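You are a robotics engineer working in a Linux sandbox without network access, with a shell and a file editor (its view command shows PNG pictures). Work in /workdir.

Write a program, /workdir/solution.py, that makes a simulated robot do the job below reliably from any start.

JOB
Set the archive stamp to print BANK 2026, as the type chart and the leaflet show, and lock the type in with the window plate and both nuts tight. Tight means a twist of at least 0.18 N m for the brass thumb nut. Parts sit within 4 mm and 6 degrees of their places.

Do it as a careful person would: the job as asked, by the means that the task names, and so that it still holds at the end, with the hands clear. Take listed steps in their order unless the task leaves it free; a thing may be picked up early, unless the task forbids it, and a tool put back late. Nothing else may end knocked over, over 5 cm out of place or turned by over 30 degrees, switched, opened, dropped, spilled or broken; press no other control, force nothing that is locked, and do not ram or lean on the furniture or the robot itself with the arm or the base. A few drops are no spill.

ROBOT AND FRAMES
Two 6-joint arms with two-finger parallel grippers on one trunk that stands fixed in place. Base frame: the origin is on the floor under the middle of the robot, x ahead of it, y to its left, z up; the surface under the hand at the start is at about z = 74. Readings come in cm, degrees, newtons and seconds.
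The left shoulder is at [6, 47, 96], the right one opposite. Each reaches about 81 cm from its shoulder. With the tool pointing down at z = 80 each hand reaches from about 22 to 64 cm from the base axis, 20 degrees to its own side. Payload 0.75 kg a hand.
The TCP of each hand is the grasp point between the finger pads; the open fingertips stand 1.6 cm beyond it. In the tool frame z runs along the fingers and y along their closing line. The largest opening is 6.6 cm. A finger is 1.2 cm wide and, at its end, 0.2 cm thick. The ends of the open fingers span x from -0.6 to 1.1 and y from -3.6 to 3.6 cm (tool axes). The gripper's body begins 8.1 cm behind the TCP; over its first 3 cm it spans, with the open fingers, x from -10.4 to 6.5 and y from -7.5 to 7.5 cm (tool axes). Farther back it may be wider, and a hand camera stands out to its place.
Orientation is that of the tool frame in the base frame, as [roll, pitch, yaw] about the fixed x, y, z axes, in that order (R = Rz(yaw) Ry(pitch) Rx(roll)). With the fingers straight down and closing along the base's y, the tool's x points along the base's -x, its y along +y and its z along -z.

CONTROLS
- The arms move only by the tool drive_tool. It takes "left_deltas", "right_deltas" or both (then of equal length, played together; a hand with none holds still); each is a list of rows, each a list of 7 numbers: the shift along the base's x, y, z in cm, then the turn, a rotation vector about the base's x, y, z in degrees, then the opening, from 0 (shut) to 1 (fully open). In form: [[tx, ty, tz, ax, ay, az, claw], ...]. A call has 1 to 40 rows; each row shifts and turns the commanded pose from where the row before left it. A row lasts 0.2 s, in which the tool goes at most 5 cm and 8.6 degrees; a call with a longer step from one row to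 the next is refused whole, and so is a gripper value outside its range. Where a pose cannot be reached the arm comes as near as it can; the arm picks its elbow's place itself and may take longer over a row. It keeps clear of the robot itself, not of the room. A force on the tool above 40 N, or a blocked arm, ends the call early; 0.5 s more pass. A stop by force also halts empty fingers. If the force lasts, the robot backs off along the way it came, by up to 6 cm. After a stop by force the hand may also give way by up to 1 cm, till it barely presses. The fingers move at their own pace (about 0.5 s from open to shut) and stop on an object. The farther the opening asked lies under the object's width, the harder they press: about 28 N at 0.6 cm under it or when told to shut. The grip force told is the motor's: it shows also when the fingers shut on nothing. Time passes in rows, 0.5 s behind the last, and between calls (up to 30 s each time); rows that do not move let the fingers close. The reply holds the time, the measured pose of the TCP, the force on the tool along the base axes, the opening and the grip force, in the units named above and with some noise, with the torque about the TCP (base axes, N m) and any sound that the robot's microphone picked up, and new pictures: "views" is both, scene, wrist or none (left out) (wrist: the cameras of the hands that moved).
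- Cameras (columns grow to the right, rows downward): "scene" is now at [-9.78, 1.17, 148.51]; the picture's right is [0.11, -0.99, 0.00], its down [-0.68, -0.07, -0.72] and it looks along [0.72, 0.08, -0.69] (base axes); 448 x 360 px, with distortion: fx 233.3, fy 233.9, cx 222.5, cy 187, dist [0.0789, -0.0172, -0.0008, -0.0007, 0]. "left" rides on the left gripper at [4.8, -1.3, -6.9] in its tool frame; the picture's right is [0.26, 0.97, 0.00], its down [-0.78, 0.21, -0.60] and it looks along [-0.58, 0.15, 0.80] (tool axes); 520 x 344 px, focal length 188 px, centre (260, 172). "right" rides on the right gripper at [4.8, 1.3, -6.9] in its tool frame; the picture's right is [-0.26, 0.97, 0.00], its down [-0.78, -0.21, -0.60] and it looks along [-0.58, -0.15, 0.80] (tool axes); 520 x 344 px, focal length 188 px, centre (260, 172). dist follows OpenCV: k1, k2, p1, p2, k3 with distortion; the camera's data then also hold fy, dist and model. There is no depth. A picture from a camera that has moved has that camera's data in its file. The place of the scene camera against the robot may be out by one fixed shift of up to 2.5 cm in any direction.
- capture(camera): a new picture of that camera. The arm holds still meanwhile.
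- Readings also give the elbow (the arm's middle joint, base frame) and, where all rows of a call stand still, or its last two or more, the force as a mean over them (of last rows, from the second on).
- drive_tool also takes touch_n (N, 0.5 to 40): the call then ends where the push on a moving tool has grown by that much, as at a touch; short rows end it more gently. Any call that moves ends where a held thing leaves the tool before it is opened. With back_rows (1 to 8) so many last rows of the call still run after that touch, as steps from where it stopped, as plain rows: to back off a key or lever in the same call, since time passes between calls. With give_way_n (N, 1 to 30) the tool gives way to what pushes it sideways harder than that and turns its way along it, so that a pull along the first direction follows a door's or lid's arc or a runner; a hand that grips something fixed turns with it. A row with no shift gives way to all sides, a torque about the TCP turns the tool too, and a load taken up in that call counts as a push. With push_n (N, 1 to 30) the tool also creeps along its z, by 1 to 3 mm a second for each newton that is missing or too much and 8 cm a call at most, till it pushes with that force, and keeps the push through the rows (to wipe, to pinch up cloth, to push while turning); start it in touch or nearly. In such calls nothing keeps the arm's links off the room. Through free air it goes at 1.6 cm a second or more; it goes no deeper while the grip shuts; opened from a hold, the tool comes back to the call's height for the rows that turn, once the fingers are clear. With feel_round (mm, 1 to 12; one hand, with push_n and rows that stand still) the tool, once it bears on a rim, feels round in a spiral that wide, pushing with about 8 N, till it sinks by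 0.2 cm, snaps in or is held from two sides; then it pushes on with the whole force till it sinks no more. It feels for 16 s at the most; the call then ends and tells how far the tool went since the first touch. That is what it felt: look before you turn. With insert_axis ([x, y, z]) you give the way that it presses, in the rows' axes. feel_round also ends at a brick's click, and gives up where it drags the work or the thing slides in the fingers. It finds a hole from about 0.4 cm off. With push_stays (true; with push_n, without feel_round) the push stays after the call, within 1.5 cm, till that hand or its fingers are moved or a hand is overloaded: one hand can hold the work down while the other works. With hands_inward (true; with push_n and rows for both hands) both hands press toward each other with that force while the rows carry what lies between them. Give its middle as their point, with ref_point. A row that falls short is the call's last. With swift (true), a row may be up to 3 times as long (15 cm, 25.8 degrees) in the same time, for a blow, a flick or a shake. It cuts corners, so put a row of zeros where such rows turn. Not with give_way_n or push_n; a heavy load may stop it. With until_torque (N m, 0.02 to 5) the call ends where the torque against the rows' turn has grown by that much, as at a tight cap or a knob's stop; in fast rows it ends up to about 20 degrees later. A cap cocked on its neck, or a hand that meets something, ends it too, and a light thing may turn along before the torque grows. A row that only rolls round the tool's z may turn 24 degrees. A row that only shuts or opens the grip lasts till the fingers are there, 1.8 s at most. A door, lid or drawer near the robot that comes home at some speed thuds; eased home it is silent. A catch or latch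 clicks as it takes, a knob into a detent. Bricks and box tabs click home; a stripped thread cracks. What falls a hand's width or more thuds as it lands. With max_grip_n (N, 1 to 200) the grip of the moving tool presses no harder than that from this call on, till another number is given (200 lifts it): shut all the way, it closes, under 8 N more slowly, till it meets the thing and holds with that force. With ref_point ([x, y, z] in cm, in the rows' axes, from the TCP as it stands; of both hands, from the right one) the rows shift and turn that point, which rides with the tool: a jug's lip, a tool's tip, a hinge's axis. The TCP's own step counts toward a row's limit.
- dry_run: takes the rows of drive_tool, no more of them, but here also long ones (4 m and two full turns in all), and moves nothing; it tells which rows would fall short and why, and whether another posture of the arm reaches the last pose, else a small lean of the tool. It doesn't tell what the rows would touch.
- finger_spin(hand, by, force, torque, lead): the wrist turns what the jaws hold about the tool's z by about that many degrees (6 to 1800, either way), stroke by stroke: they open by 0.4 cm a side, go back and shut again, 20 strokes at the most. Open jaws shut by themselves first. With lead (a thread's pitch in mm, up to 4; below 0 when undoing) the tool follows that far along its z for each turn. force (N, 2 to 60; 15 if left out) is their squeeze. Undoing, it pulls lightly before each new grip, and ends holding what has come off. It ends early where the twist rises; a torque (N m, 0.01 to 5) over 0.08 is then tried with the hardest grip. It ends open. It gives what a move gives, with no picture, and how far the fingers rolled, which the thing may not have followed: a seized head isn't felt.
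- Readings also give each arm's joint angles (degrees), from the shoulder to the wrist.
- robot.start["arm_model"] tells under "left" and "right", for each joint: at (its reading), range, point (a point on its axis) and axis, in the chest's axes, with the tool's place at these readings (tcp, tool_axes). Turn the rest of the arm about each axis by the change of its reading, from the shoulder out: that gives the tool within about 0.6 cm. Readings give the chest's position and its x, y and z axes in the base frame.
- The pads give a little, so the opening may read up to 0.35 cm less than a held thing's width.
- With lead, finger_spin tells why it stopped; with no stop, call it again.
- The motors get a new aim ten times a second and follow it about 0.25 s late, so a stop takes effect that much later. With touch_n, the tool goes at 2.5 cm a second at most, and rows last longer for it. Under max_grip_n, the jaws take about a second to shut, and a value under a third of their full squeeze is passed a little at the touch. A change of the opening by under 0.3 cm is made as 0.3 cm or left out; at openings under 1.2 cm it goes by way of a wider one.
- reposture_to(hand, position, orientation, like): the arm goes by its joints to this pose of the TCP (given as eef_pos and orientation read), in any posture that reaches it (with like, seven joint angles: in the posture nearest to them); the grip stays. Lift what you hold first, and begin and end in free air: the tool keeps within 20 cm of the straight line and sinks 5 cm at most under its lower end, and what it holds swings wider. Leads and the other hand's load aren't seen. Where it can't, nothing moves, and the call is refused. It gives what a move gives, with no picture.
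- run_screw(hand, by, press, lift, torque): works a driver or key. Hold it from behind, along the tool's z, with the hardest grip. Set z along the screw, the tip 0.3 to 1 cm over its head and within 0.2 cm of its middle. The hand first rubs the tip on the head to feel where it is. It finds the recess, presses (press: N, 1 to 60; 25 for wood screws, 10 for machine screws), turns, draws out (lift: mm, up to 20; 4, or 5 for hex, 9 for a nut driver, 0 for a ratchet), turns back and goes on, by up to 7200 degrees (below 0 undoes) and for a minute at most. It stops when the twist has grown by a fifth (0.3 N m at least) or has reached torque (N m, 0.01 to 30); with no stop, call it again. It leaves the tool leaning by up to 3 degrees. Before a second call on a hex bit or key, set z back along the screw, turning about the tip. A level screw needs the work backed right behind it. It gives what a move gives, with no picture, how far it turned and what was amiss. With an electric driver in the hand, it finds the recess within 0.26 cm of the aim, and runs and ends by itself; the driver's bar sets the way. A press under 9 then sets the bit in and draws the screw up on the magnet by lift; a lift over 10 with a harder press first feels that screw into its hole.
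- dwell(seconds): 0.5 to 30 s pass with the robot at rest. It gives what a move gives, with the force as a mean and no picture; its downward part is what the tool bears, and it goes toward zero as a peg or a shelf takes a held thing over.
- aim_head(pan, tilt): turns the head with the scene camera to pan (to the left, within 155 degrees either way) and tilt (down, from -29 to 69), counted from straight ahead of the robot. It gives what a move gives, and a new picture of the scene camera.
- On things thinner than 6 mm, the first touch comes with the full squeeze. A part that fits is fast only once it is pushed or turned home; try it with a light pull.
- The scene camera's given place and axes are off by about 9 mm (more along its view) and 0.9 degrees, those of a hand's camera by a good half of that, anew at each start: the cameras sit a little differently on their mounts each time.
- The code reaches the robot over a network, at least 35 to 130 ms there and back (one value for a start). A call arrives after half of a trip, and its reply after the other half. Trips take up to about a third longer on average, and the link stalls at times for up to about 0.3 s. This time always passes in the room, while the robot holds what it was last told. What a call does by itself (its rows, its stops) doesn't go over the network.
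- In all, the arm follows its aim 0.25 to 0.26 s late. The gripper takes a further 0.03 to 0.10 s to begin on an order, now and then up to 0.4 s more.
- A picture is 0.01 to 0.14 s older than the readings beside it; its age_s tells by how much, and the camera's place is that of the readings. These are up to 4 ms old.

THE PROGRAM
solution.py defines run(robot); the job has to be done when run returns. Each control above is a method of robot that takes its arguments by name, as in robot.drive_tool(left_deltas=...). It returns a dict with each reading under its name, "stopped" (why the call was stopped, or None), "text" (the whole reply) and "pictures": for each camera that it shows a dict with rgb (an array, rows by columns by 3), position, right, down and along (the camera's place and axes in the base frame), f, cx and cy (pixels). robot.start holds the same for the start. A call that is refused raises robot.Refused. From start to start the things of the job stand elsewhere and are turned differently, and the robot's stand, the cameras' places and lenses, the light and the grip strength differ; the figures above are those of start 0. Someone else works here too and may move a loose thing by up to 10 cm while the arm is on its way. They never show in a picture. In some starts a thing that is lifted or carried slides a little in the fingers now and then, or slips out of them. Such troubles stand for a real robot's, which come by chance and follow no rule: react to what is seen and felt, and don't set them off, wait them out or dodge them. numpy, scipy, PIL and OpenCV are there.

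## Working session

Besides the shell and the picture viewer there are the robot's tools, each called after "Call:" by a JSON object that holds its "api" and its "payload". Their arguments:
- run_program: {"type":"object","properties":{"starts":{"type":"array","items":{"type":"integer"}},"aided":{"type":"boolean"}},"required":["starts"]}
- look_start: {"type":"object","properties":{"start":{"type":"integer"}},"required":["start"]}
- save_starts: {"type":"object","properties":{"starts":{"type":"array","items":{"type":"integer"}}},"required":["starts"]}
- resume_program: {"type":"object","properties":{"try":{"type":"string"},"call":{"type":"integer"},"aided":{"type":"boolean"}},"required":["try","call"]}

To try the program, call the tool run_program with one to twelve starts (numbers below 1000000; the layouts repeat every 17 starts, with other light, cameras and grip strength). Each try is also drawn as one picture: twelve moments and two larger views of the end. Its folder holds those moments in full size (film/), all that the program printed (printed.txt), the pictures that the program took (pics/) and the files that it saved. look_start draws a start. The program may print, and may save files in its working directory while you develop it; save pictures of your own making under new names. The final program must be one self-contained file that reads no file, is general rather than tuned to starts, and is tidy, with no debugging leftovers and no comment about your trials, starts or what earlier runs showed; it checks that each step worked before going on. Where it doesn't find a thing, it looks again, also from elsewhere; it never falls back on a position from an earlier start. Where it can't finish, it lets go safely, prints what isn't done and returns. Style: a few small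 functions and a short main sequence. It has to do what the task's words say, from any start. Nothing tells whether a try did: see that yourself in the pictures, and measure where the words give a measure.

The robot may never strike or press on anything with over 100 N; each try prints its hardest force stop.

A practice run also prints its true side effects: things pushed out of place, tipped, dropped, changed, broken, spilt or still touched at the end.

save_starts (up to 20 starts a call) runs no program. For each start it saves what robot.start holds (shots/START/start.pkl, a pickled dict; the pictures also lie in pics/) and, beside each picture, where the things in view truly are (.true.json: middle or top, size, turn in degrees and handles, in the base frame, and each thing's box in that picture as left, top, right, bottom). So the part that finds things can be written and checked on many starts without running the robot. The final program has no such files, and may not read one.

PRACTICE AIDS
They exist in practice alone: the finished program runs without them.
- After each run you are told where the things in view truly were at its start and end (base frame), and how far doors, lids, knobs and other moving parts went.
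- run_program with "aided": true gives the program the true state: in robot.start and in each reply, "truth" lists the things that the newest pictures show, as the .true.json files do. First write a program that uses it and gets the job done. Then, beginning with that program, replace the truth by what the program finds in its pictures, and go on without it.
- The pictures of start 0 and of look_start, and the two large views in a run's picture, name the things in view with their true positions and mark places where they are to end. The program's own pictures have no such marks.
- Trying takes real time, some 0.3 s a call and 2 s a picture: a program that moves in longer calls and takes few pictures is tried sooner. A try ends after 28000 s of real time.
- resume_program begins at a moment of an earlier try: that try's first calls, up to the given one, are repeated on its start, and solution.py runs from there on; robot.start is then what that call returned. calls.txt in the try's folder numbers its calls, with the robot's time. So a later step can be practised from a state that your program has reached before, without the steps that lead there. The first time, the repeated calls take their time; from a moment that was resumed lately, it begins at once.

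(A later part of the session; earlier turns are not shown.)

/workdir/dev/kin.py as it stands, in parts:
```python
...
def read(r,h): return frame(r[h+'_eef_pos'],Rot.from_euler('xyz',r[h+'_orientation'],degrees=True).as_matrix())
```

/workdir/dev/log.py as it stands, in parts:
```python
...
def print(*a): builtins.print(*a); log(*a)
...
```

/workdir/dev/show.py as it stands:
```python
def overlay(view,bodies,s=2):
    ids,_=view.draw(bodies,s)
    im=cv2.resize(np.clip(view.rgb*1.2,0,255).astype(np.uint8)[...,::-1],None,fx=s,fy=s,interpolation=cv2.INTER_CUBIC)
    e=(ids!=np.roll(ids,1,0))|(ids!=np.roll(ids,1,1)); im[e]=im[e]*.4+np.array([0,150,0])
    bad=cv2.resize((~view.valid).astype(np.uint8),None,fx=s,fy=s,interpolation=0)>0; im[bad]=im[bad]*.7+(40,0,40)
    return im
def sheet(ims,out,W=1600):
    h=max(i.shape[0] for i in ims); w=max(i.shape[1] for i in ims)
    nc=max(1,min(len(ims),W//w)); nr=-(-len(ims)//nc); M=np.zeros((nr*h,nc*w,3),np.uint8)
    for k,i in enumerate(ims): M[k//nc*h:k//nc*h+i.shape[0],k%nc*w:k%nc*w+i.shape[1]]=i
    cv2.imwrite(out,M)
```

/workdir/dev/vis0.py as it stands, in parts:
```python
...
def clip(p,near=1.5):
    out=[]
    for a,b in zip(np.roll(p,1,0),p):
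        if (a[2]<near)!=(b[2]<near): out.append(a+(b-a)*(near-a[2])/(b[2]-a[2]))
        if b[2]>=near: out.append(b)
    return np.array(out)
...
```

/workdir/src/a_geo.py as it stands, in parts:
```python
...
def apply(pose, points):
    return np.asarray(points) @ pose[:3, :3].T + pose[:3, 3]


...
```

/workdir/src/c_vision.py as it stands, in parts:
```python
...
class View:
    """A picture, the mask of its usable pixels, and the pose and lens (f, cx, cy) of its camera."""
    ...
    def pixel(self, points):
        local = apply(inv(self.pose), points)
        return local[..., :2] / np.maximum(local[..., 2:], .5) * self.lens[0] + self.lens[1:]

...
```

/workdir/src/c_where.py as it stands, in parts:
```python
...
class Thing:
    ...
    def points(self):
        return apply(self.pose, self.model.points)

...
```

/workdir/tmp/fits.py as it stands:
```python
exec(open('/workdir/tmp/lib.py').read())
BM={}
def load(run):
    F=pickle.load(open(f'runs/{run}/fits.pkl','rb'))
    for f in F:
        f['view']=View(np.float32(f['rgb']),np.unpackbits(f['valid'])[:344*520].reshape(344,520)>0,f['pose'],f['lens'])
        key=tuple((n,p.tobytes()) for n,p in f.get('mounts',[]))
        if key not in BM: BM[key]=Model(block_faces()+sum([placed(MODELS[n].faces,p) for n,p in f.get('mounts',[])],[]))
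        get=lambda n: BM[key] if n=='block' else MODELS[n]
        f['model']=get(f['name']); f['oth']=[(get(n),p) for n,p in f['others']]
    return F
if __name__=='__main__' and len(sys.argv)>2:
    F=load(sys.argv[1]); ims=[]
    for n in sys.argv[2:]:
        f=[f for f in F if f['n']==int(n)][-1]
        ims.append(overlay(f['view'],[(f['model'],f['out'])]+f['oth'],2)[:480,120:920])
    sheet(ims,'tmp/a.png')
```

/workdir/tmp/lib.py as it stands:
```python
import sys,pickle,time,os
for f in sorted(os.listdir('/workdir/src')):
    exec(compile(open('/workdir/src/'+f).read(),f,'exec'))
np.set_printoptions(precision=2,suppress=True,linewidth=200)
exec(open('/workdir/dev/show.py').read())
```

Call:
{"api": "run_program", "payload": {"starts": [1,2,6,9]}}

```text
start 1: the program ran to its end; ended at 453 s after 313 calls; force stops 0; side effects: none; picture: runs/009_start1/film.png
truly, at the start (base frame, cm): letter b type middle [47.7, 35.8, 75.3], turned -91.0 degrees; letter a type middle [33.2, -3.8, 75.3], turned -100.0 degrees; letter n type middle [48.7, 46.7, 75.3], turned -67.0 degrees; letter k type middle [56.9, -23.4, 75.3], turned -55.0 degrees; type spacer middle [44.8, 31.9, 75.0], turned -102.0 degrees; figure two type middle [55.4, -3.1, 75.3], turned -77.0 degrees; figure nought type middle [37.2, 25.3, 75.3], turned -75.0 degrees; figure two type middle [42.4, 47.1, 75.3], turned -81.0 degrees; figure six type middle [41.2, -12.6, 75.3], turned -79.0 degrees; window plate middle [56.0, 35.7, 75.5], turned -89.0 degrees; brass thumb nut middle [60.6, 1.9, 74.5], turned 121.0 degrees; brass thumb nut middle [57.7, -12.1, 74.5], turned 94.0 degrees; figure five type middle [43.0, 36.5, 75.3], turned -86.0 degrees; plate rest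 middle [56.0, 35.7, 74.6], turned -89.0 degrees; stamp block middle [45.0, 10.0, 76.6], turned -90.0 degrees; letter x type middle [49.0, -16.5, 75.3], turned -97.0 degrees
truly, at the end (base frame, cm): letter b type middle [44.9, 3.3, 78.3], turned -90.0 degrees; letter a type middle [45.0, 5.2, 78.3], turned -90.0 degrees; letter n type middle [44.9, 7.0, 78.3], turned -90.0 degrees; letter k type middle [44.9, 8.9, 78.3], turned -90.0 degrees; type spacer middle [44.9, 10.3, 78.0], turned -90.0 degrees; figure two type middle [44.9, 14.7, 78.3], turned -90.0 degrees; figure nought type middle [44.9, 13.1, 78.3], turned -90.0 degrees; figure two type middle [44.9, 11.6, 78.3], turned -90.0 degrees; figure six type middle [44.9, 16.3, 78.3], turned -90.0 degrees; window plate middle [56.0, 35.7, 75.5], turned -89.0 degrees; brass thumb nut middle [60.6, 1.9, 74.5], turned 121.0 degrees; brass thumb nut middle [57.7, -12.1, 74.5], turned 94.0 degrees; stamp block middle [44.9, 9.9, 76.6], turned -90.0 degrees; figure five type middle [43.0, 36.5, 75.3], turned -86.0 degrees; plate rest middle [56.0, 35.7, 74.6], turned -89.0 degrees; letter x type middle [49.0, -16.5, 75.3], turned -97.0 degrees
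plate:0.58 2:0.83 N:0.86 5:0.81 B:0.82 spacer:0.79 0:0.83 nut:0.83 2:0.83 A:0.82 nut:0.85 6:0.77 X:0.82 K:0.78
SET B 0.07 0.93 [-0.07 -0.09 -0.21 1.11 3.16 0.72]
SET A -0.03 0.92 [-0.01 -0.11 -0.11 0.22 1.84 -0.23]
SET N -0.13 0.94 [-0.03 -0.10 -0.15 -0.38 1.18 0.67]
SET K 0.05 0.93 [0.01 0.01 -0.08 -0.39 0.93 1.42]
SET spacer -0.19 0.79 [-0.07 -0.03 0.07 -0.88 1.50 0.78]
SET 2 0.02 0.94 [0.00 -0.03 -0.01 0.15 1.42 0.25]
SET 0 0.01 0.94 [0.02 -0.05 -0.04 -0.49 0.75 0.04]
SET 2 -0.03 0.94 [0.01 -0.06 -0.06 -0.22 1.15 1.24]
SET 6 0.02 0.93 [0.03 0.13 0.17 1.92 0.61 0.64]
cpu 25 s, pictures 96

start 2: the program ran to its end; ended at 267 s after 184 calls; force stops 0; side effects: stamp type is still touched; picture: runs/009_start2/film.png
truly, at the start (base frame, cm): letter b type middle [37.7, 28.3, 75.3], turned -84.0 degrees; letter a type middle [35.1, -1.1, 75.3], turned -104.0 degrees; letter n type middle [35.6, 38.7, 75.3], turned -67.0 degrees; letter k type middle [54.4, -25.7, 75.3], turned -101.0 degrees; type spacer middle [31.3, 29.4, 75.0], turned -105.0 degrees; figure two type middle [35.2, -17.1, 75.3], turned -87.0 degrees; figure nought type middle [36.8, 20.6, 75.3], turned -120.0 degrees; figure two type middle [50.9, 41.2, 75.3], turned -96.0 degrees; figure six type middle [38.4, -9.1, 75.3], turned -63.0 degrees; window plate middle [57.8, 29.5, 75.5], turned -86.0 degrees; brass thumb nut middle [63.5, -6.5, 74.5], turned 121.0 degrees; brass thumb nut middle [57.4, -7.9, 74.5], turned 121.0 degrees; figure five type middle [43.0, 36.5, 75.3], turned -86.0 degrees; plate rest middle [57.8, 29.5, 74.6], turned -86.0 degrees; stamp block middle [45.0, 10.0, 76.6], turned -90.0 degrees; letter x type middle [49.0, -16.5, 75.3],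 turned -97.0 degrees
truly, at the end (base frame, cm): letter b type middle [45.0, 3.3, 78.3], turned -90.0 degrees; letter a type middle [44.9, 5.2, 78.3], turned -90.0 degrees; letter n type middle [45.0, 7.0, 78.3], turned -90.0 degrees; letter k type middle [44.9, 8.9, 78.3], turned -90.0 degrees; type spacer middle [44.9, 10.3, 78.0], turned -90.0 degrees; figure two type middle [35.2, -17.1, 75.3], turned -87.0 degrees; figure nought type middle [36.8, 20.6, 75.3], turned -120.0 degrees; figure two type middle [50.9, 41.2, 75.3], turned -96.0 degrees; figure six type middle [38.4, -9.1, 75.3], turned -63.0 degrees; window plate middle [57.8, 29.5, 75.5], turned -86.0 degrees; brass thumb nut middle [63.5, -6.5, 74.5], turned 121.0 degrees; brass thumb nut middle [57.4, -7.9, 74.5], turned 121.0 degrees; stamp block middle [44.9, 9.9, 76.6], turned -90.0 degrees; plate rest middle [57.8, 29.5, 74.6], turned -86.0 degrees; figure five type middle [43.0, 36.5, 75.3], turned -86.0 degrees; letter x type middle [49.0, -16.5, 75.3], turned -97.0 degrees
plate:0.58 2:0.83 N:0.83 5:0.84 spacer:0.79 B:0.82 spacer:0.50 0:0.83 A:0.87 nut:0.85 nut:0.89 6:0.88 X:0.85 2:0.86 K:0.85
SET B -0.07 0.93 [-0.04 -0.03 -0.14 0.08 3.46 -0.42]
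SET A 0.32 0.91 [-0.05 0.11 0.12 0.33 0.59 -0.53]
SET N -0.26 0.92 [-0.03 0.05 0.12 -0.07 1.57 -0.68]
SET K -0.25 0.91 [-0.04 -0.09 -0.01 -0.96 1.49 0.19]
Traceback (most recent call last):
  File "solution.py", line 937, in run
    set_type(bench,name); checkpoint(bench,k+1)
    ~~~~~~~~^^^^^^^^^^^^
  File "solution.py", line 861, in set_type
    bench.sight_load(arm, bench.sight_block(arm))
    ~~~~~~~~~~~~~~~~^^^^^^^^^^^^^^^^^^^^^^^^^^^^^
  File "solution.py", line 691, in sight_load
    raise Trouble(f'{thing.name} is not in the fingers as it should be')
<run_path>.Trouble: spacer is not in the fingers as it should be

cpu 17 s, pictures 59

start 6: the program ran to its end; ended at 123 s after 90 calls; force stops 0; side effects: none; picture: runs/009_start6/film.png
truly, at the start (base frame, cm): letter b type middle [51.1, 26.6, 75.3], turned -66.0 degrees; letter a type middle [56.3, 0.6, 75.3], turned -92.0 degrees; letter n type middle [35.1, 36.4, 75.3], turned -78.0 degrees; letter k type middle [49.5, -21.6, 75.3], turned -88.0 degrees; type spacer middle [36.3, 25.7, 75.0], turned -113.0 degrees; figure two type middle [41.2, -11.5, 75.3], turned -97.0 degrees; figure nought type middle [36.6, 31.8, 75.3], turned -115.0 degrees; figure two type middle [38.2, 45.7, 75.3], turned -73.0 degrees; figure six type middle [49.8, -12.0, 75.3], turned -108.0 degrees; window plate middle [58.9, 36.3, 75.5], turned -85.0 degrees; brass thumb nut middle [62.5, -4.0, 74.5], turned 71.0 degrees; brass thumb nut middle [56.0, -13.9, 74.5], turned 67.0 degrees; stamp block middle [45.0, 10.0, 76.6], turned -90.0 degrees; figure five type middle [43.0, 36.5, 75.3], turned -86.0 degrees; letter x type middle [49.0, -16.5, 75.3], turned -97.0 degrees; plate rest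 middle [58.9, 36.3, 74.6], turned -85.0 degrees
truly, at the end (base frame, cm): letter b type middle [45.0, 3.4, 78.3], turned -90.0 degrees; letter a type middle [56.3, 0.4, 75.3], turned -93.0 degrees; letter n type middle [35.1, 36.4, 75.3], turned -78.0 degrees; letter k type middle [49.5, -21.6, 75.3], turned -88.0 degrees; type spacer middle [36.3, 25.7, 75.0], turned -113.0 degrees; figure two type middle [41.2, -11.5, 75.3], turned -97.0 degrees; figure nought type middle [36.6, 31.8, 75.3], turned -115.0 degrees; figure two type middle [38.2, 45.7, 75.3], turned -73.0 degrees; figure six type middle [49.8, -12.0, 75.3], turned -108.0 degrees; window plate middle [58.9, 36.3, 75.5], turned -85.0 degrees; brass thumb nut middle [62.5, -4.0, 74.5], turned 71.0 degrees; brass thumb nut middle [56.0, -13.9, 74.5], turned 67.0 degrees; stamp block middle [44.9, 10.0, 76.6], turned -90.0 degrees; letter x type middle [49.0, -16.5, 75.3], turned -97.0 degrees; type chart middle [81.1, -15.2, 83.5], turned -105.0 degrees; plate rest middle [58.9, 36.3, 74.6], turned -85.0 degrees
plate:0.49 2:0.86 N:0.83 5:0.84 0:0.86 B:0.84 spacer:0.78 A:0.85 nut:0.86 2:0.77 6:0.82 nut:0.88 X:0.82 K:0.85
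SET B -0.14 0.94 [0.01 -0.03 -0.12 0.30 2.79 0.40]
Traceback (most recent call last):
  File "solution.py", line 937, in run
    set_type(bench,name); checkpoint(bench,k+1)
    ~~~~~~~~^^^^^^^^^^^^
  File "solution.py", line 853, in set_type
    fetch(bench, name, arm, [-90])
    ~~~~~^^^^^^^^^^^^^^^^^^^^^^^^^
  File "solution.py", line 834, in fetch
    relay(bench, thing, arm, wanted)
    ~~~~~^^^^^^^^^^^^^^^^^^^^^^^^^^^
  File "solution.py", line 821, in relay
    take(bench, helper, thing, grip)
    ~~~~^^^^^^^^^^^^^^^^^^^^^^^^^^^^
  File "solution.py", line 766, in take
    raise Trouble(f'the fingers missed {thing.name}')
<run_path>.Trouble: the fingers missed A

cpu 11 s, pictures 34

start 9: the program ran to its end; ended at 461 s after 321 calls; force stops 0; side effects: none; picture: runs/009_start9/film.png
truly, at the start (base frame, cm): letter b type middle [49.0, 36.4, 75.3], turned -85.0 degrees; letter a type middle [30.3, 2.8, 75.3], turned -122.0 degrees; letter n type middle [33.9, 45.1, 75.3], turned -48.0 degrees; letter k type middle [42.7, -22.8, 75.3], turned -105.0 degrees; type spacer middle [33.9, 18.3, 75.0], turned -119.0 degrees; figure two type middle [36.7, -4.5, 75.3], turned -75.0 degrees; figure nought type middle [53.9, 29.9, 75.3], turned -72.0 degrees; figure two type middle [48.9, 30.9, 75.3], turned -91.0 degrees; figure six type middle [47.3, -9.2, 75.3], turned -67.0 degrees; window plate middle [60.6, 26.2, 75.5], turned -88.0 degrees; brass thumb nut middle [59.3, -4.4, 74.5], turned 85.0 degrees; brass thumb nut middle [67.4, -10.4, 74.5], turned 56.0 degrees; stamp block middle [45.0, 10.0, 76.6], turned -90.0 degrees; figure five type middle [43.0, 36.5, 75.3], turned -86.0 degrees; letter x type middle [49.0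, -16.5, 75.3], turned -97.0 degrees; plate rest middle [60.6, 26.2, 74.6], turned -88.0 degrees
truly, at the end (base frame, cm): letter b type middle [44.9, 3.3, 78.3], turned -90.0 degrees; letter a type middle [44.9, 5.2, 78.3], turned -90.0 degrees; letter n type middle [45.0, 7.0, 78.3], turned -90.0 degrees; letter k type middle [45.0, 8.9, 78.3], turned -90.0 degrees; type spacer middle [45.0, 10.3, 78.3], turned -90.0 degrees; figure two type middle [45.0, 14.8, 78.3], turned -90.0 degrees; figure nought type middle [45.0, 13.2, 78.3], turned -90.0 degrees; figure two type middle [44.9, 11.6, 78.3], turned -90.0 degrees; figure six type middle [45.0, 16.4, 78.3], turned -90.0 degrees; window plate middle [60.6, 26.2, 75.5], turned -88.0 degrees; brass thumb nut middle [59.3, -4.4, 74.5], turned 85.0 degrees; stamp block middle [44.9, 9.9, 76.6], turned -90.0 degrees; plate rest middle [60.6, 26.2, 74.6], turned -88.0 degrees; figure five type middle [43.0, 36.5, 75.3], turned -86.0 degrees; letter x type middle [49.0, -16.5, 75.3], turned -97.0 degrees; leaflet middle [76.4, 39.3, 87.3], turned -91.0 degrees
plate:0.48 N:0.83 5:0.82 B:0.80 2:0.78 0:0.83 spacer:0.80 A:0.87 2:0.81 nut:0.88 6:0.83 nut:0.89 X:0.85 K:0.84
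SET B 0.19 0.92 [-0.04 0.10 -0.05 -0.01 3.88 -0.29]
SET A 0.17 0.91 [-0.04 -0.05 -0.02 0.01 1.89 -0.15]
SET N 0.22 0.92 [-0.02 -0.03 -0.01 -0.59 1.73 -0.07]
SET K 0.14 0.92 [-0.03 -0.02 0.04 -0.63 1.28 1.17]
SET spacer -0.12 0.59 [-0.13 0.34 0.11 0.00 0.29 2.51]
SET 2 0.21 0.90 [-0.01 0.16 0.11 -0.03 2.09 -0.82]
SET 0 0.12 0.90 [0.03 0.28 -0.08 -0.19 1.05 -0.02]
SET 2 0.17 0.92 [-0.00 0.04 -0.19 0.23 1.72 0.15]
SET 6 0.45 0.91 [0.02 -0.07 0.03 -0.84 0.75 -0.22]
cpu 26 s, pictures 96
```

```bash
cd /workdir && tail -n 32 runs/009_start6/dev.txt | head -14 | cut -c1-125; echo; awk '/CHECKPOINT 4/{p=1} p; /CHECKPOINT 5/{exit}' runs/009_start9/dev.txt | cut -c1-125; echo;  awk '/CHECKPOINT 4/{p=1} p; /CHECKPOINT 5/{exit}' runs/009_start2/dev.txt | grep fit | cut -c1-125
```

```text
[81] SET B -0.14 0.94 [0.01 -0.03 -0.12 0.30 2.79 0.40]
[81] CHECKPOINT 1
[82]   l to [56.14 7.14 81.59] off [-0.29 -0.04 -0.24 0.48 0.76 -0.37] w 3.8 F [-2.1, 1.3, 4.8]
[83]    recognise A 0.74 [56.51 0.64 74.38] -1
[83]    fit A 0.91 [0.01 0.02 0.38 -0.06 1.35 0.66]
[83]    error l [-0.24 -0.50 -1.28 0.92 -2.06 0.12]
[84]   l to [56.55 4.01 78.91] off [-0.01 -0.06 0.03 -0.08 -0.15 -0.34] w 3.8 F [-23.6, 12.6, 3.9]
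[85]    fit A 0.90 [-0.07 0.08 -0.05 0.12 0.35 -0.49]
[85]    error l [-0.28 -0.49 -1.24 0.80 -2.42 0.13]
[86]   l to [56.46 1.49 76.57] off [-0.18 1.09 1.00 0.08 -0.09 0.22] w 3.8 F [-19.3, 11.6, 5.1]
[87]   l to [56.46 1.49 76.57] off [-0.92 0.79 0.42 0.89 0.60 -0.48] w 3.8 F [-23.2, 13.3, 5.5]
[88]   l to [56.46 1.49 76.57] off [-1.45 0.99 -0.26 1.87 1.80 -0.98] w 3.8 F [-22.0, 13.3, 6.9]
[89]   l to [56.46 1.49 76.57] off [-2.00 1.19 -0.92 2.81 2.96 -1.19] w 3.8 F [-21.0, 12.8, 5.3]
[90]    grip 0 0.0

[160] CHECKPOINT 4
[161]   l to [34.35 19.44 84.25] off [0.02 0.02 0.20 0.26 0.15 -0.33] w 3.79 F [2.7, -1.3, 4.8]
[162]    recognise spacer 0.70 [34.02 19.32 73.78] -29
[162]    fit spacer 0.71 [-0.02 -0.01 -0.11 1.24 -0.14 -0.22]
[162]    error l [0.21 0.58 -0.21 -3.72 -0.09 0.19]
[163]   l to [34.15 19.58 80.25] off [-0.12 0.06 0.19 -0.23 0.00 -0.18] w 3.79 F [2.5, -2.3, 4.7]
[164]    fit spacer 0.69 [0.03 0.15 -0.22 1.19 -0.05 0.17]
[164]    error l [0.28 0.69 0.01 -4.74 0.54 0.21]
[165]   l to [34.25 19.70 76.75] off [-0.10 -0.05 0.04 0.07 -0.09 -0.10] w 3.79 F [0.1, 0.9, 3.9]
[166]    grip 0 2.09
[167]   l to [34.13 19.62 80.28] off [0.11 -0.13 0.22 -0.35 0.20 -0.01] w 2.09 F [-1.7, 1.6, -7.4]
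[168]    fit spacer 0.92 [0.00 -0.22 -0.37 -2.00 0.02 0.04]
[169]   l to [44.83 12.21 84.37] off [0.09 0.05 -0.32 -0.21 -0.39 0.43] w 2.09 F [1.9, -1.6, 4.0]
[170]    fit block 0.79 [0.01 0.34 0.40 -0.63 0.68 0.78]
[170]    error l [0.16 0.26 -0.38 -4.12 -0.12 -0.59]
[170]    fit spacer 0.78 [-0.02 0.04 -0.05 1.99 -0.34 -0.02]
[171]   l to [44.86 12.28 81.70] off [-0.07 -0.07 -0.05 0.19 -0.01 -0.23] w 2.09 F [1.0, -2.5, 4.6]
[172]    fit block 0.79 [0.03 -0.04 -0.12 -0.63 0.03 -0.14]
[172]    error l [0.12 0.22 -0.25 -3.50 -0.16 -0.45]
[172]    fit spacer 0.74 [-0.03 -0.09 -0.15 0.94 -0.05 0.25]
[173]   l to [44.87 12.33 81.65] off [-0.01 -0.17 0.04 -0.10 -0.08 -0.09] w 2.09 F [12.0, -11.6, -4.2]
[174]   l to [44.87 12.33 80.70] off [-0.05 -0.06 -0.05 -0.09 0.23 -0.00] w 2.09 F [2.6, -2.3, 4.8]
[175]   l to [44.22 12.35 80.70] off [0.07 -0.12 0.04 -0.29 0.03 -0.19] w 2.09 F [11.9, -12.0, -3.2]
[176]   l to [44.83 12.33 80.42] off [-0.07 0.01 -0.15 0.33 -0.06 0.11] w 2.09 F [-13.8, 11.3, 2.4]
[177]   l to [45.06 11.53 80.42] off [-0.08 0.10 -0.16 0.43 -0.07 0.02] w 2.09 F [-13.4, 12.4, 2.0]
[178]   l to [45.06 11.63 79.82] off [-0.01 -0.08 0.38 0.02 -0.26 0.02] w 2.09 F [-4.2, 3.6, 8.7]
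[179]    fit block 0.83 [0.04 -0.35 -0.13 -1.57 0.39 -0.29]
[179]    error l [0.04 0.40 -0.09 -1.93 -0.59 -0.17]
[179]    fit spacer 0.70 [-0.02 0.16 0.26 0.70 -0.18 0.14]
[181]    grip 3.4899999999999998 3.49
[182]   l to [44.94 11.74 84.37] off [0.09 -0.02 0.01 0.30 0.01 0.40] w 3.49 F [4.7, -3.4, -4.5]
[183]    fit block 0.79 [-0.09 0.10 0.27 0.54 -0.13 -0.22]
[183]    error l [0.15 0.39 -0.37 -2.46 -0.45 0.05]
[183]    fit spacer 0.59 [-0.14 0.33 0.11 -0.01 0.29 2.51]
[183] SET spacer -0.12 0.59 [-0.13 0.34 0.11 0.00 0.29 2.51]
[183] CHECKPOINT 5

[164]    fit spacer 0.74 [-0.01 -0.01 -0.20 0.93 -0.13 -0.44]
[166]    fit spacer 0.66 [0.07 0.00 -0.23 1.40 0.07 -0.16]
[171]    fit spacer 0.91 [0.00 -0.26 -0.43 -3.67 0.02 -0.06]
[173]    fit block 0.80 [-0.10 -0.35 0.42 -2.80 0.85 -0.01]
[173]    fit spacer 0.89 [-0.04 0.04 0.07 0.56 -0.32 0.19]
[176]    fit block 0.85 [-0.01 -0.05 -0.13 -0.51 0.25 -0.01]
[176]    fit spacer 0.74 [-0.01 -0.01 -0.07 0.55 0.16 0.12]
[184]    fit block 0.85 [0.08 0.09 -0.13 -0.02 -0.04 -0.00]
[184]    fit spacer 0.29 [0.00 0.19 0.01 1.80 0.06 0.06]
```

```bash
cd /workdir && cat > tmp/z.py <<'E'
exec(open('tmp/fits.py').read().split('if __name__')[0])
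ims=[]
for a in sys.argv[1:]:
    run,ns=a.split(':'); F=load(run)
    for n in ns.split(','):
        f=[f for f in F if f['n']==int(n)][-1]; v=f['view']
        u0,v0=np.int32(v.pixel(apply(f['out'],f['model'].points.mean(0)))-50).clip(0,(420,244))
        c=View(v.rgb[v0:v0+100,u0:u0+100],v.valid[v0:v0+100,u0:u0+100],v.pose,v.lens-(0,u0,v0))
        ims+=[cv2.resize(np.uint8(np.clip(c.rgb*1.4,0,255))[...,::-1],None,fx=4,fy=4,interpolation=cv2.INTER_CUBIC),overlay(c,[(f['model'],f['out'])]+f['oth'],4)]
sheet(ims,'tmp/a.png')
E
python tmp/z.py 009_start9:162,164,168,179,183 009_start2:184
```

```text
(no output)
```

View /workdir/tmp/a.png

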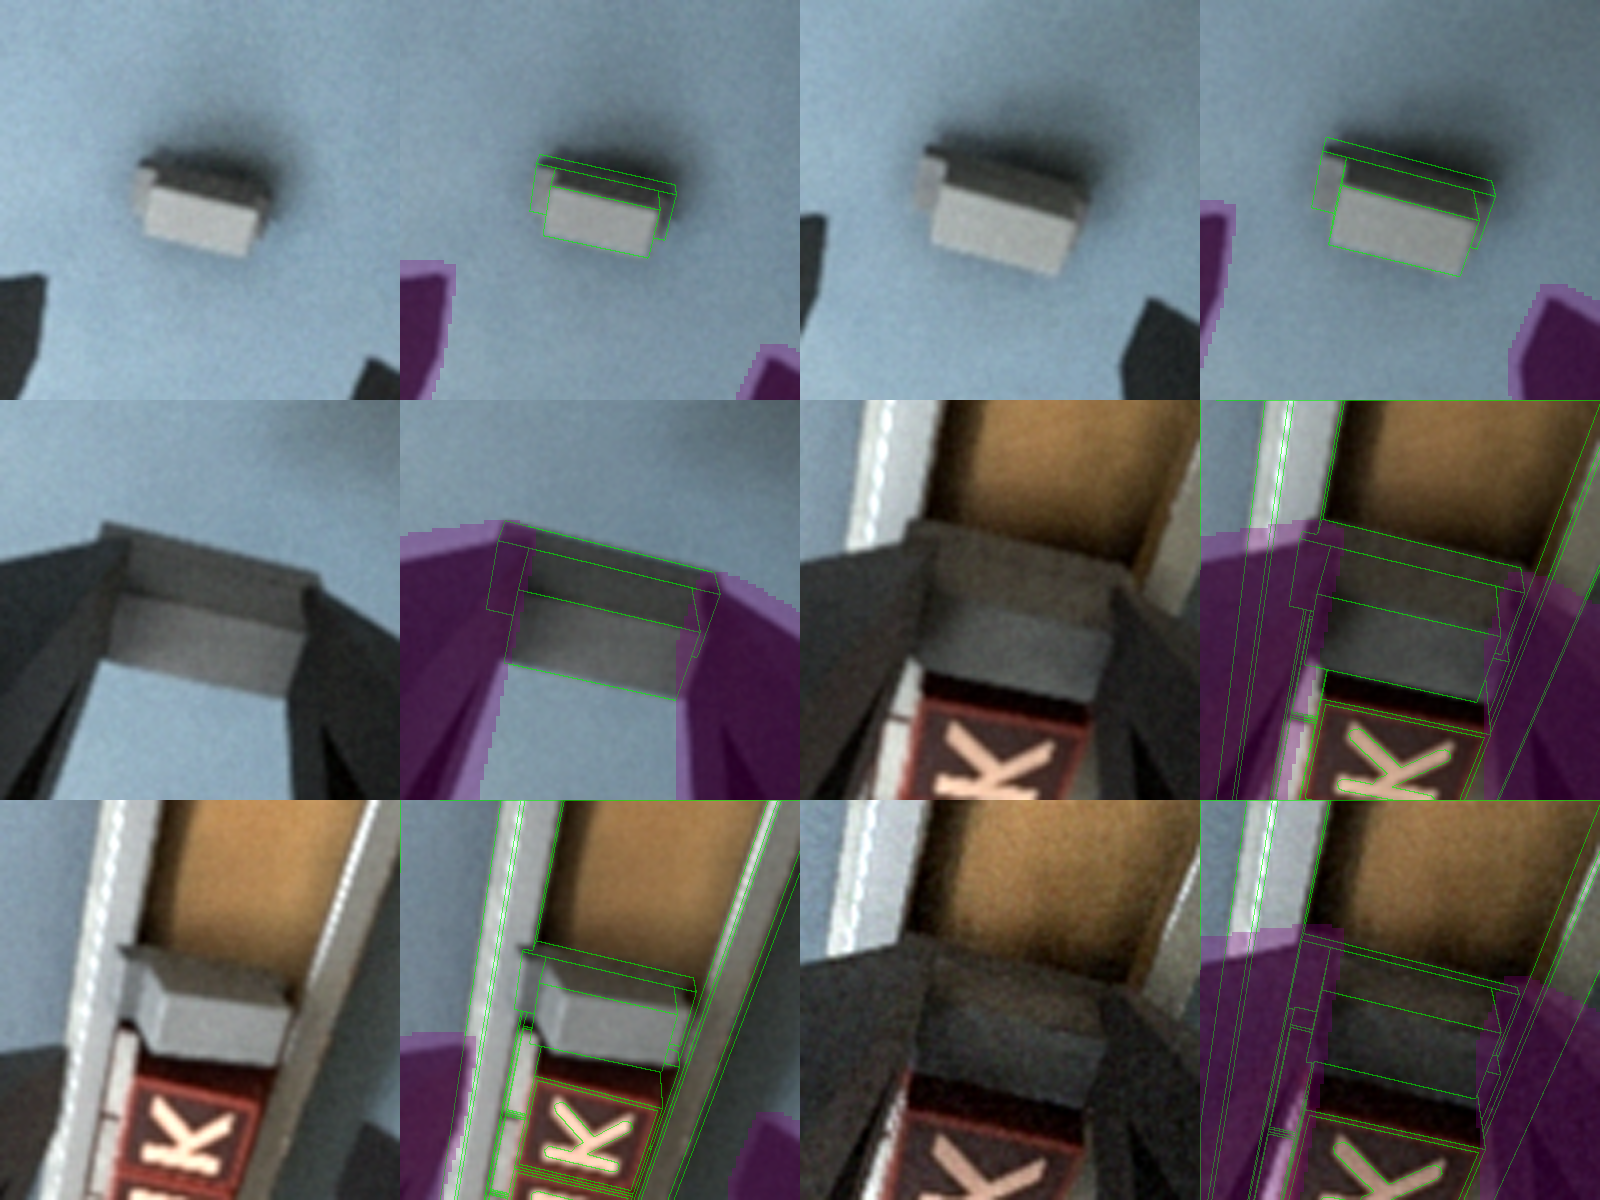

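```bash
cd /workdir && tail -n 8 runs/009_start6/calls.txt | cut -c1-400; ls runs/009_start6/film; python - <<'E'
import cv2,glob
f=sorted(glob.glob('runs/009_start6/film/*')); print([cv2.imread(x).shape for x in f[-3:]])
E
```

```text
83 114.2 s capture
84 115.8 s drive_tool
85 115.9 s capture
86 117.5 s drive_tool
87 118.7 s drive_tool
88 119.9 s drive_tool
89 121.1 s drive_tool
90 122.5 s drive_tool
00_0s.png
01_12s.png
02_19s.png
03_32s.png
04_44s.png
05_62s.png
06_72s.png
07_84s.png
08_96s.png
09_108s.png
10_114s.png
11_123s.png
[(400, 640, 3), (400, 640, 3), (400, 640, 3)]
```

View /workdir/runs/009_start6/film.png

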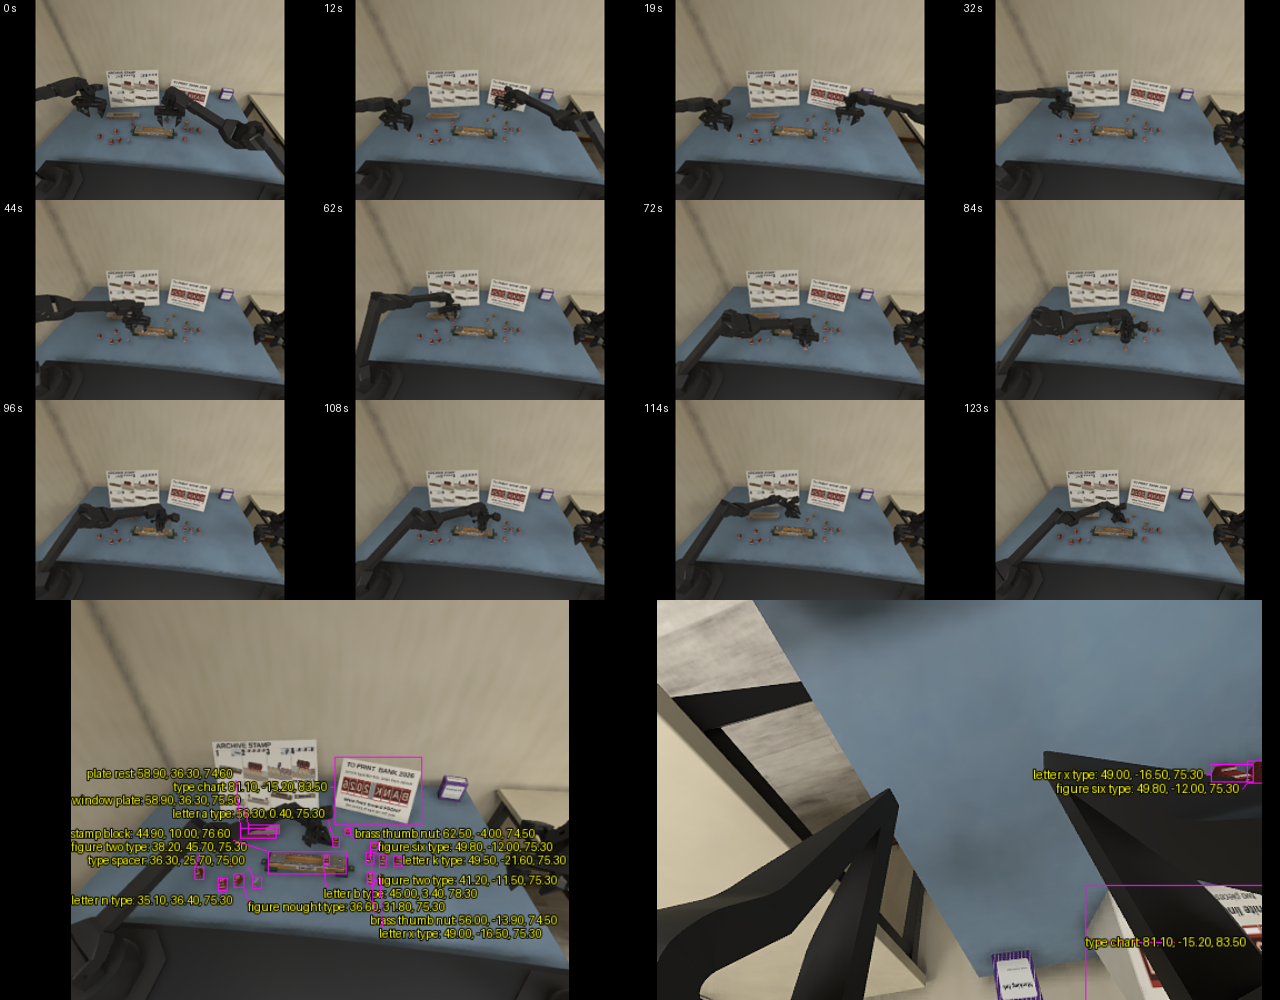

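```bash
cd /workdir && wc -l src/*.py dev/*.py && cat src/a_geo.py src/b_models.py
```

```text
   54 src/a_geo.py
  141 src/b_models.py
  206 src/c_vision.py
   78 src/c_where.py
  133 src/d_arm.py
  101 src/e_bench.py
  122 src/f_handle.py
   32 src/g_job.py
   52 dev/arm0.py
   29 dev/e1.py
   25 dev/e2.py
   33 dev/e3.py
   29 dev/kin.py
   63 dev/log.py
   36 dev/mod0.py
   47 dev/mod1.py
    9 dev/r1.py
   27 dev/shape.py
   11 dev/show.py
  127 dev/vis0.py
 1355 total
import cv2
import numpy as np
from numpy.linalg import inv, norm
from scipy.spatial.transform import Rotation

TABLE_Z = 74.


class Trouble(Exception):
    """A step did not work out; the message says why."""


# ---------------------------------------------------------------- poses (4 x 4, cm and degrees)

def turn(vector):
    return Rotation.from_rotvec(vector, degrees=True).as_matrix()


def frame(place=(0, 0, 0), axes=np.eye(3)):
    pose = np.eye(4)
    pose[:3, :3], pose[:3, 3] = axes, place
    return pose


def at(x=0., y=0., z=0., yaw=0., pitch=0., roll=0.):
    return frame((x, y, z), turn((0, 0, yaw)) @ turn((0, pitch, 0)) @ turn((roll, 0, 0)))


def apply(pose, points):
    return np.asarray(points) @ pose[:3, :3].T + pose[:3, 3]


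def gap(a, b):
    """Shift and turn, along the outer axes, that lead from pose a to pose b."""
    return np.r_[b[:3, 3] - a[:3, 3], Rotation.from_matrix(b[:3, :3] @ a[:3, :3].T).as_rotvec(degrees=True)]


def moved(pose, step):
    return frame(pose[:3, 3] + step[:3], turn(step[3:]) @ pose[:3, :3])


def raised(pose, height):
    return at(z=height) @ pose


def heading(pose):
    return np.degrees(np.arctan2(pose[1, 0], pose[0, 0]))


def lean(pose):
    return np.degrees(np.arccos(np.clip(abs(pose[2, 2]), 0, 1)))


DOWN = at(pitch=180)


# ---------------------------------------------------------------- the shapes of the things
# Origins lie in the middle of the underside; x points to the back, y to the left.

TABLE, STEEL, WOOD, GREEN, BLACK = (98, 116, 128), (120, 118, 112), (160, 112, 60), (36, 54, 38), (35, 35, 35)
RED, WHITE, DARK, INK, BRASS = (125, 42, 34), (195, 192, 185), (62, 40, 38), (215, 170, 140), (140, 105, 35)
SHINE = (235, 235, 235)
FLOOR, RIM, HALF_WIDTH, HALF_LENGTH = 3., 3.7, 1.55, 7.5  # the channel in the block
STUD_Y, STUD_TOP, PLATE_THICKNESS, REST_HEIGHT = 11.3, 5.1, .4, 1.3
WIDTH = dict(B=1.8, A=1.9, N=1.9, K=1.8, X=1.9, spacer=1., **dict.fromkeys('0256', 1.6))
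STROKES = {  # the mirrored faces of the type, as pairs of y and x in tenths of a millimetre
    'B': [[-45, 4, 16, 4, 37, 23, 38, 48, 14, 59, -47, 59, -47, -54, 16, -54, 41, -47, 48, -22, 35, -3, 11, 5]],
    'A': [[53, -60, 9, 63, -8, 63, -52, -59], [30, -20, -32, -20]],
    'N': [[45, 66, 48, -58, 33, -56, -36, 63, -52, 67, -48, -57]],
    'K': [[-43, 60, -44, -55], [40, 60, -30, -7], [-3, 6, 45, -56]],
    'X': [[47, 68, -52, -64], [-48, 71, 53, -66]],
    '0': [[-2, 72, 23, 64, 35, 31, 35, -25, 21, -56, -2, -63, -25, -56, -39, -25, -40, 30, -29, 62, -4, 72]],
    '2': [[-38, 44, -28, 61, -1, 68, 28, 61, 37, 38, 24, 10, -37, -47, -45, -63, 43, -61]],
    '5': [[35, 66, -35, 66, -39, 2, 4, 16, 32, 8, 42, -27, 32, -55, -7, -65, -43, -44]],
    '6': [[36, 53, 4, 71, -26, 57, -40, 18, -39, -29, -23, -56, 2, -64, 30, -56, 41, -25, 30, 7, 3, 14, -29, -2]]}


class Model:
    """Flat faces, each given as its corners and its colour."""

    def __init__(self, faces):
        self.faces, self.points = faces, np.concatenate([corners for corners, _ in faces])
        self.starts = np.cumsum([0] + [len(corners) for corners, _ in faces])
        self.colours = np.float32([colour for _, colour in faces])
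        normals = np.array([np.cross(corners, np.roll(corners, -1, 0)).sum(0) for corners, _ in faces])
        self.normals = normals / norm(normals, axis=1, keepdims=True)


def rect(xs, ys, z):
    """xs and ys are pairs of limits, or half sizes."""
    (x0, x1), (y0, y1) = ((-v, v) if np.isscalar(v) else sorted(v) for v in (xs, ys))
    return np.array([[x0, y0, z], [x1, y0, z], [x1, y1, z], [x0, y1, z]], float)


def ring(radius, z, y=0., corners=12):
    angles = np.arange(corners) * 2 * np.pi / corners
    return np.c_[radius * np.cos(angles), y + radius * np.sin(angles), np.full(corners, z)]


def prism(low, high, colour, shade=.7):
    side = np.multiply(colour, shade)
    walls = [(np.array([low[i - 1], low[i], high[i], high[i - 1]]), side) for i in range(len(low))]
    return [(high, colour), (low[::-1], side)] + walls


def box(xs, ys, z0, z1, colour, shade=.7):
    return prism(rect(xs, ys, z0), rect(xs, ys, z1), colour, shade)


def front(x, y, z0, z1):
    return np.array([[x, y, z0], [x, -y, z0], [x, -y, z1], [x, y, z1]])


def placed(faces, pose):
    return [(apply(pose, corners), colour) for corners, colour in faces]


def window(outer, inner, z0, z1):
    """A steel frame. The bevels that face the front shine."""
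    faces = [(rect((x, x + .06), y, z1 + .002), SHINE) for x, y in (inner, (-outer[0], outer[1]))]
    for s in (-1, 1):
        faces += box((s * inner[0], s * outer[0]), inner[1], z0, z1, STEEL)
        faces += box(outer[0], (s * inner[1], s * outer[1]), z0, z1, STEEL)
    return faces


def block_faces():
    faces = box(2.5, 13.1, 0, FLOOR - .2, WOOD)[2:] + prism(rect(2.5, 13.1, FLOOR - .2), rect(2.3, 12.9, FLOOR), WOOD, 1)
    faces += window((2.15, 12.8), (HALF_WIDTH, HALF_LENGTH), FLOOR, RIM)
    faces += box((-2.51, -2.15), 7.4, FLOOR - .2, FLOOR + .01, (170, 170, 165)) + [(front(-2.51, 3.4, 1, 2.3), STEEL)]
    for s in (-1, 1):
        rings = [ring(r, z, s * STUD_Y, 10) for r, z in ((.3, RIM), (.3, 4.1), (.3, 4.95), (.2, STUD_TOP))]
        for low, high, shade in zip(rings, rings[1:], (.7, 1.2, 1.1)):
            faces += prism(low, high, STEEL, shade)
        faces += box(3.83, (s * 13.15, s * 14.5), 0, 1.14, GREEN) + box(1.25, (s * 14.5, s * 16.66), 0, .2, GREEN)
        faces += [(ring(.5, .52, s * 15.66), STEEL)]
        for xs in ((2.55, 3.83), (-2.55, -3.83)):
            faces += box(xs, (s * 9.98, s * 13.15), 0, 1.14, GREEN)
    return faces


def glyph_picture(name):
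    strokes = [np.int32(stroke).reshape(-1, 2) + 100 for stroke in STROKES[name]]
    return cv2.polylines(np.zeros((200, 200), np.uint8), strokes, False, 1, 22)


def glyph(name, z):
    """The outline of a glyph, holes included, as one polygon."""
    loops = [cv2.approxPolyDP(c, 1.5, True)[:, 0] for c in cv2.findContours(glyph_picture(name), cv2.RETR_LIST, 1)[0]]
    y, x = (np.concatenate([np.r_[loop, loop[:1], loops[0][:1]] for loop in loops]).T - 100) / 100
    return np.c_[x, y, np.full(len(x), z)]


def type_faces(name):
    half = WIDTH.get(name, 1.75) / 2
    if name == 'spacer':
        return box(1.5, half, 0, .73, (104, 106, 106), .55) + box(1.1, half, .73, 2, (140, 142, 141), .53)
    faces = box(1.5, half, 0, .73, RED, .5) + box(1.1, half, .73, 2.6, RED, .62)
    faces += [(rect((-1.49, -1.1), half - .04, .735), WHITE), (front(-1.105, half - .04, 2.05, 2.39), WHITE)]
    faces += [(rect(1.035, half - .065, 2.602), DARK)]
    faces += [(glyph(name, 2.604), INK) if name in STROKES else (rect(.75, half - .35, 2.604), (135, 100, 85))]
    return placed(faces, frame((0, 0, .036), np.eye(3) * .972))  # rounded edges make it look a little smaller


def plate_faces():
    holes = [(ring(.37, PLATE_THICKNESS + .002, y), (50, 55, 60)) for y in (-STUD_Y, STUD_Y)]
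    return window((2.3, 12.8), (1.14, 7.54), 0, PLATE_THICKNESS) + holes


def rest_faces():
    return box(3, 11, 0, .3, WOOD) + [face for y in (-9, 9) for face in box(3, (y - .37, y + .37), .3, 1.29, WOOD)]


def nut_faces():
    faces = prism(ring(1.3, .1, 0, 20), ring(1.3, 1, 0, 20), BRASS, .65) + prism(ring(.75, 1), ring(.72, 1.1), BRASS, 1)
    return faces + [(ring(.35, 1.102), (35, 30, 15))]


def finger_faces(width):
    """The ends of both fingers, in the tool frame."""
    base = np.array([[-1.27, 0, -3], [1.89, 0, -3], [1.68, 1.71, -3], [-1.06, 1.71, -3]]) + (0, width / 2 + .1, 0)
    tip = np.array([[-.39, 0, 1.6], [.64, 0, 1.6], [.61, .2, 1.6], [-.36, .2, 1.6]]) + (0, width / 2 + .1, 0)
    return prism(base, tip, BLACK, 1) + prism(base[::-1] * (1, -1, 1), tip[::-1] * (1, -1, 1), BLACK, 1)


def finger_hulls(width):
    """Convex sets of points that enclose the whole fingers, in the tool frame."""
    parts = ([(.64, .22, 1.6), (-.39, .22, 1.6), (-2.3, 3.1, -7.5), (1.9, 1.7, -3), (1.9, 3.1, -7.5)],
             [(1.6, 1.5, -2.2), (0, 1.7, -3), (-1, 3.4, -7.5), (2.5, 3.4, -7.5), (2.5, 2.3, -4.2), (2.25, 1.9, -3.2)])
    return [(np.r_[part, np.multiply(part, (1, 0, 1))] + (0, width / 2 + .09, 0)) * (1, s, 1)
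            for part in parts for s in (-1, 1)]


MODELS = {name: Model(type_faces(name)) for name in (*WIDTH, 'type')}
MODELS.update(block=Model(block_faces()), plate=Model(plate_faces()), rest=Model(rest_faces()), nut=Model(nut_faces()))
```

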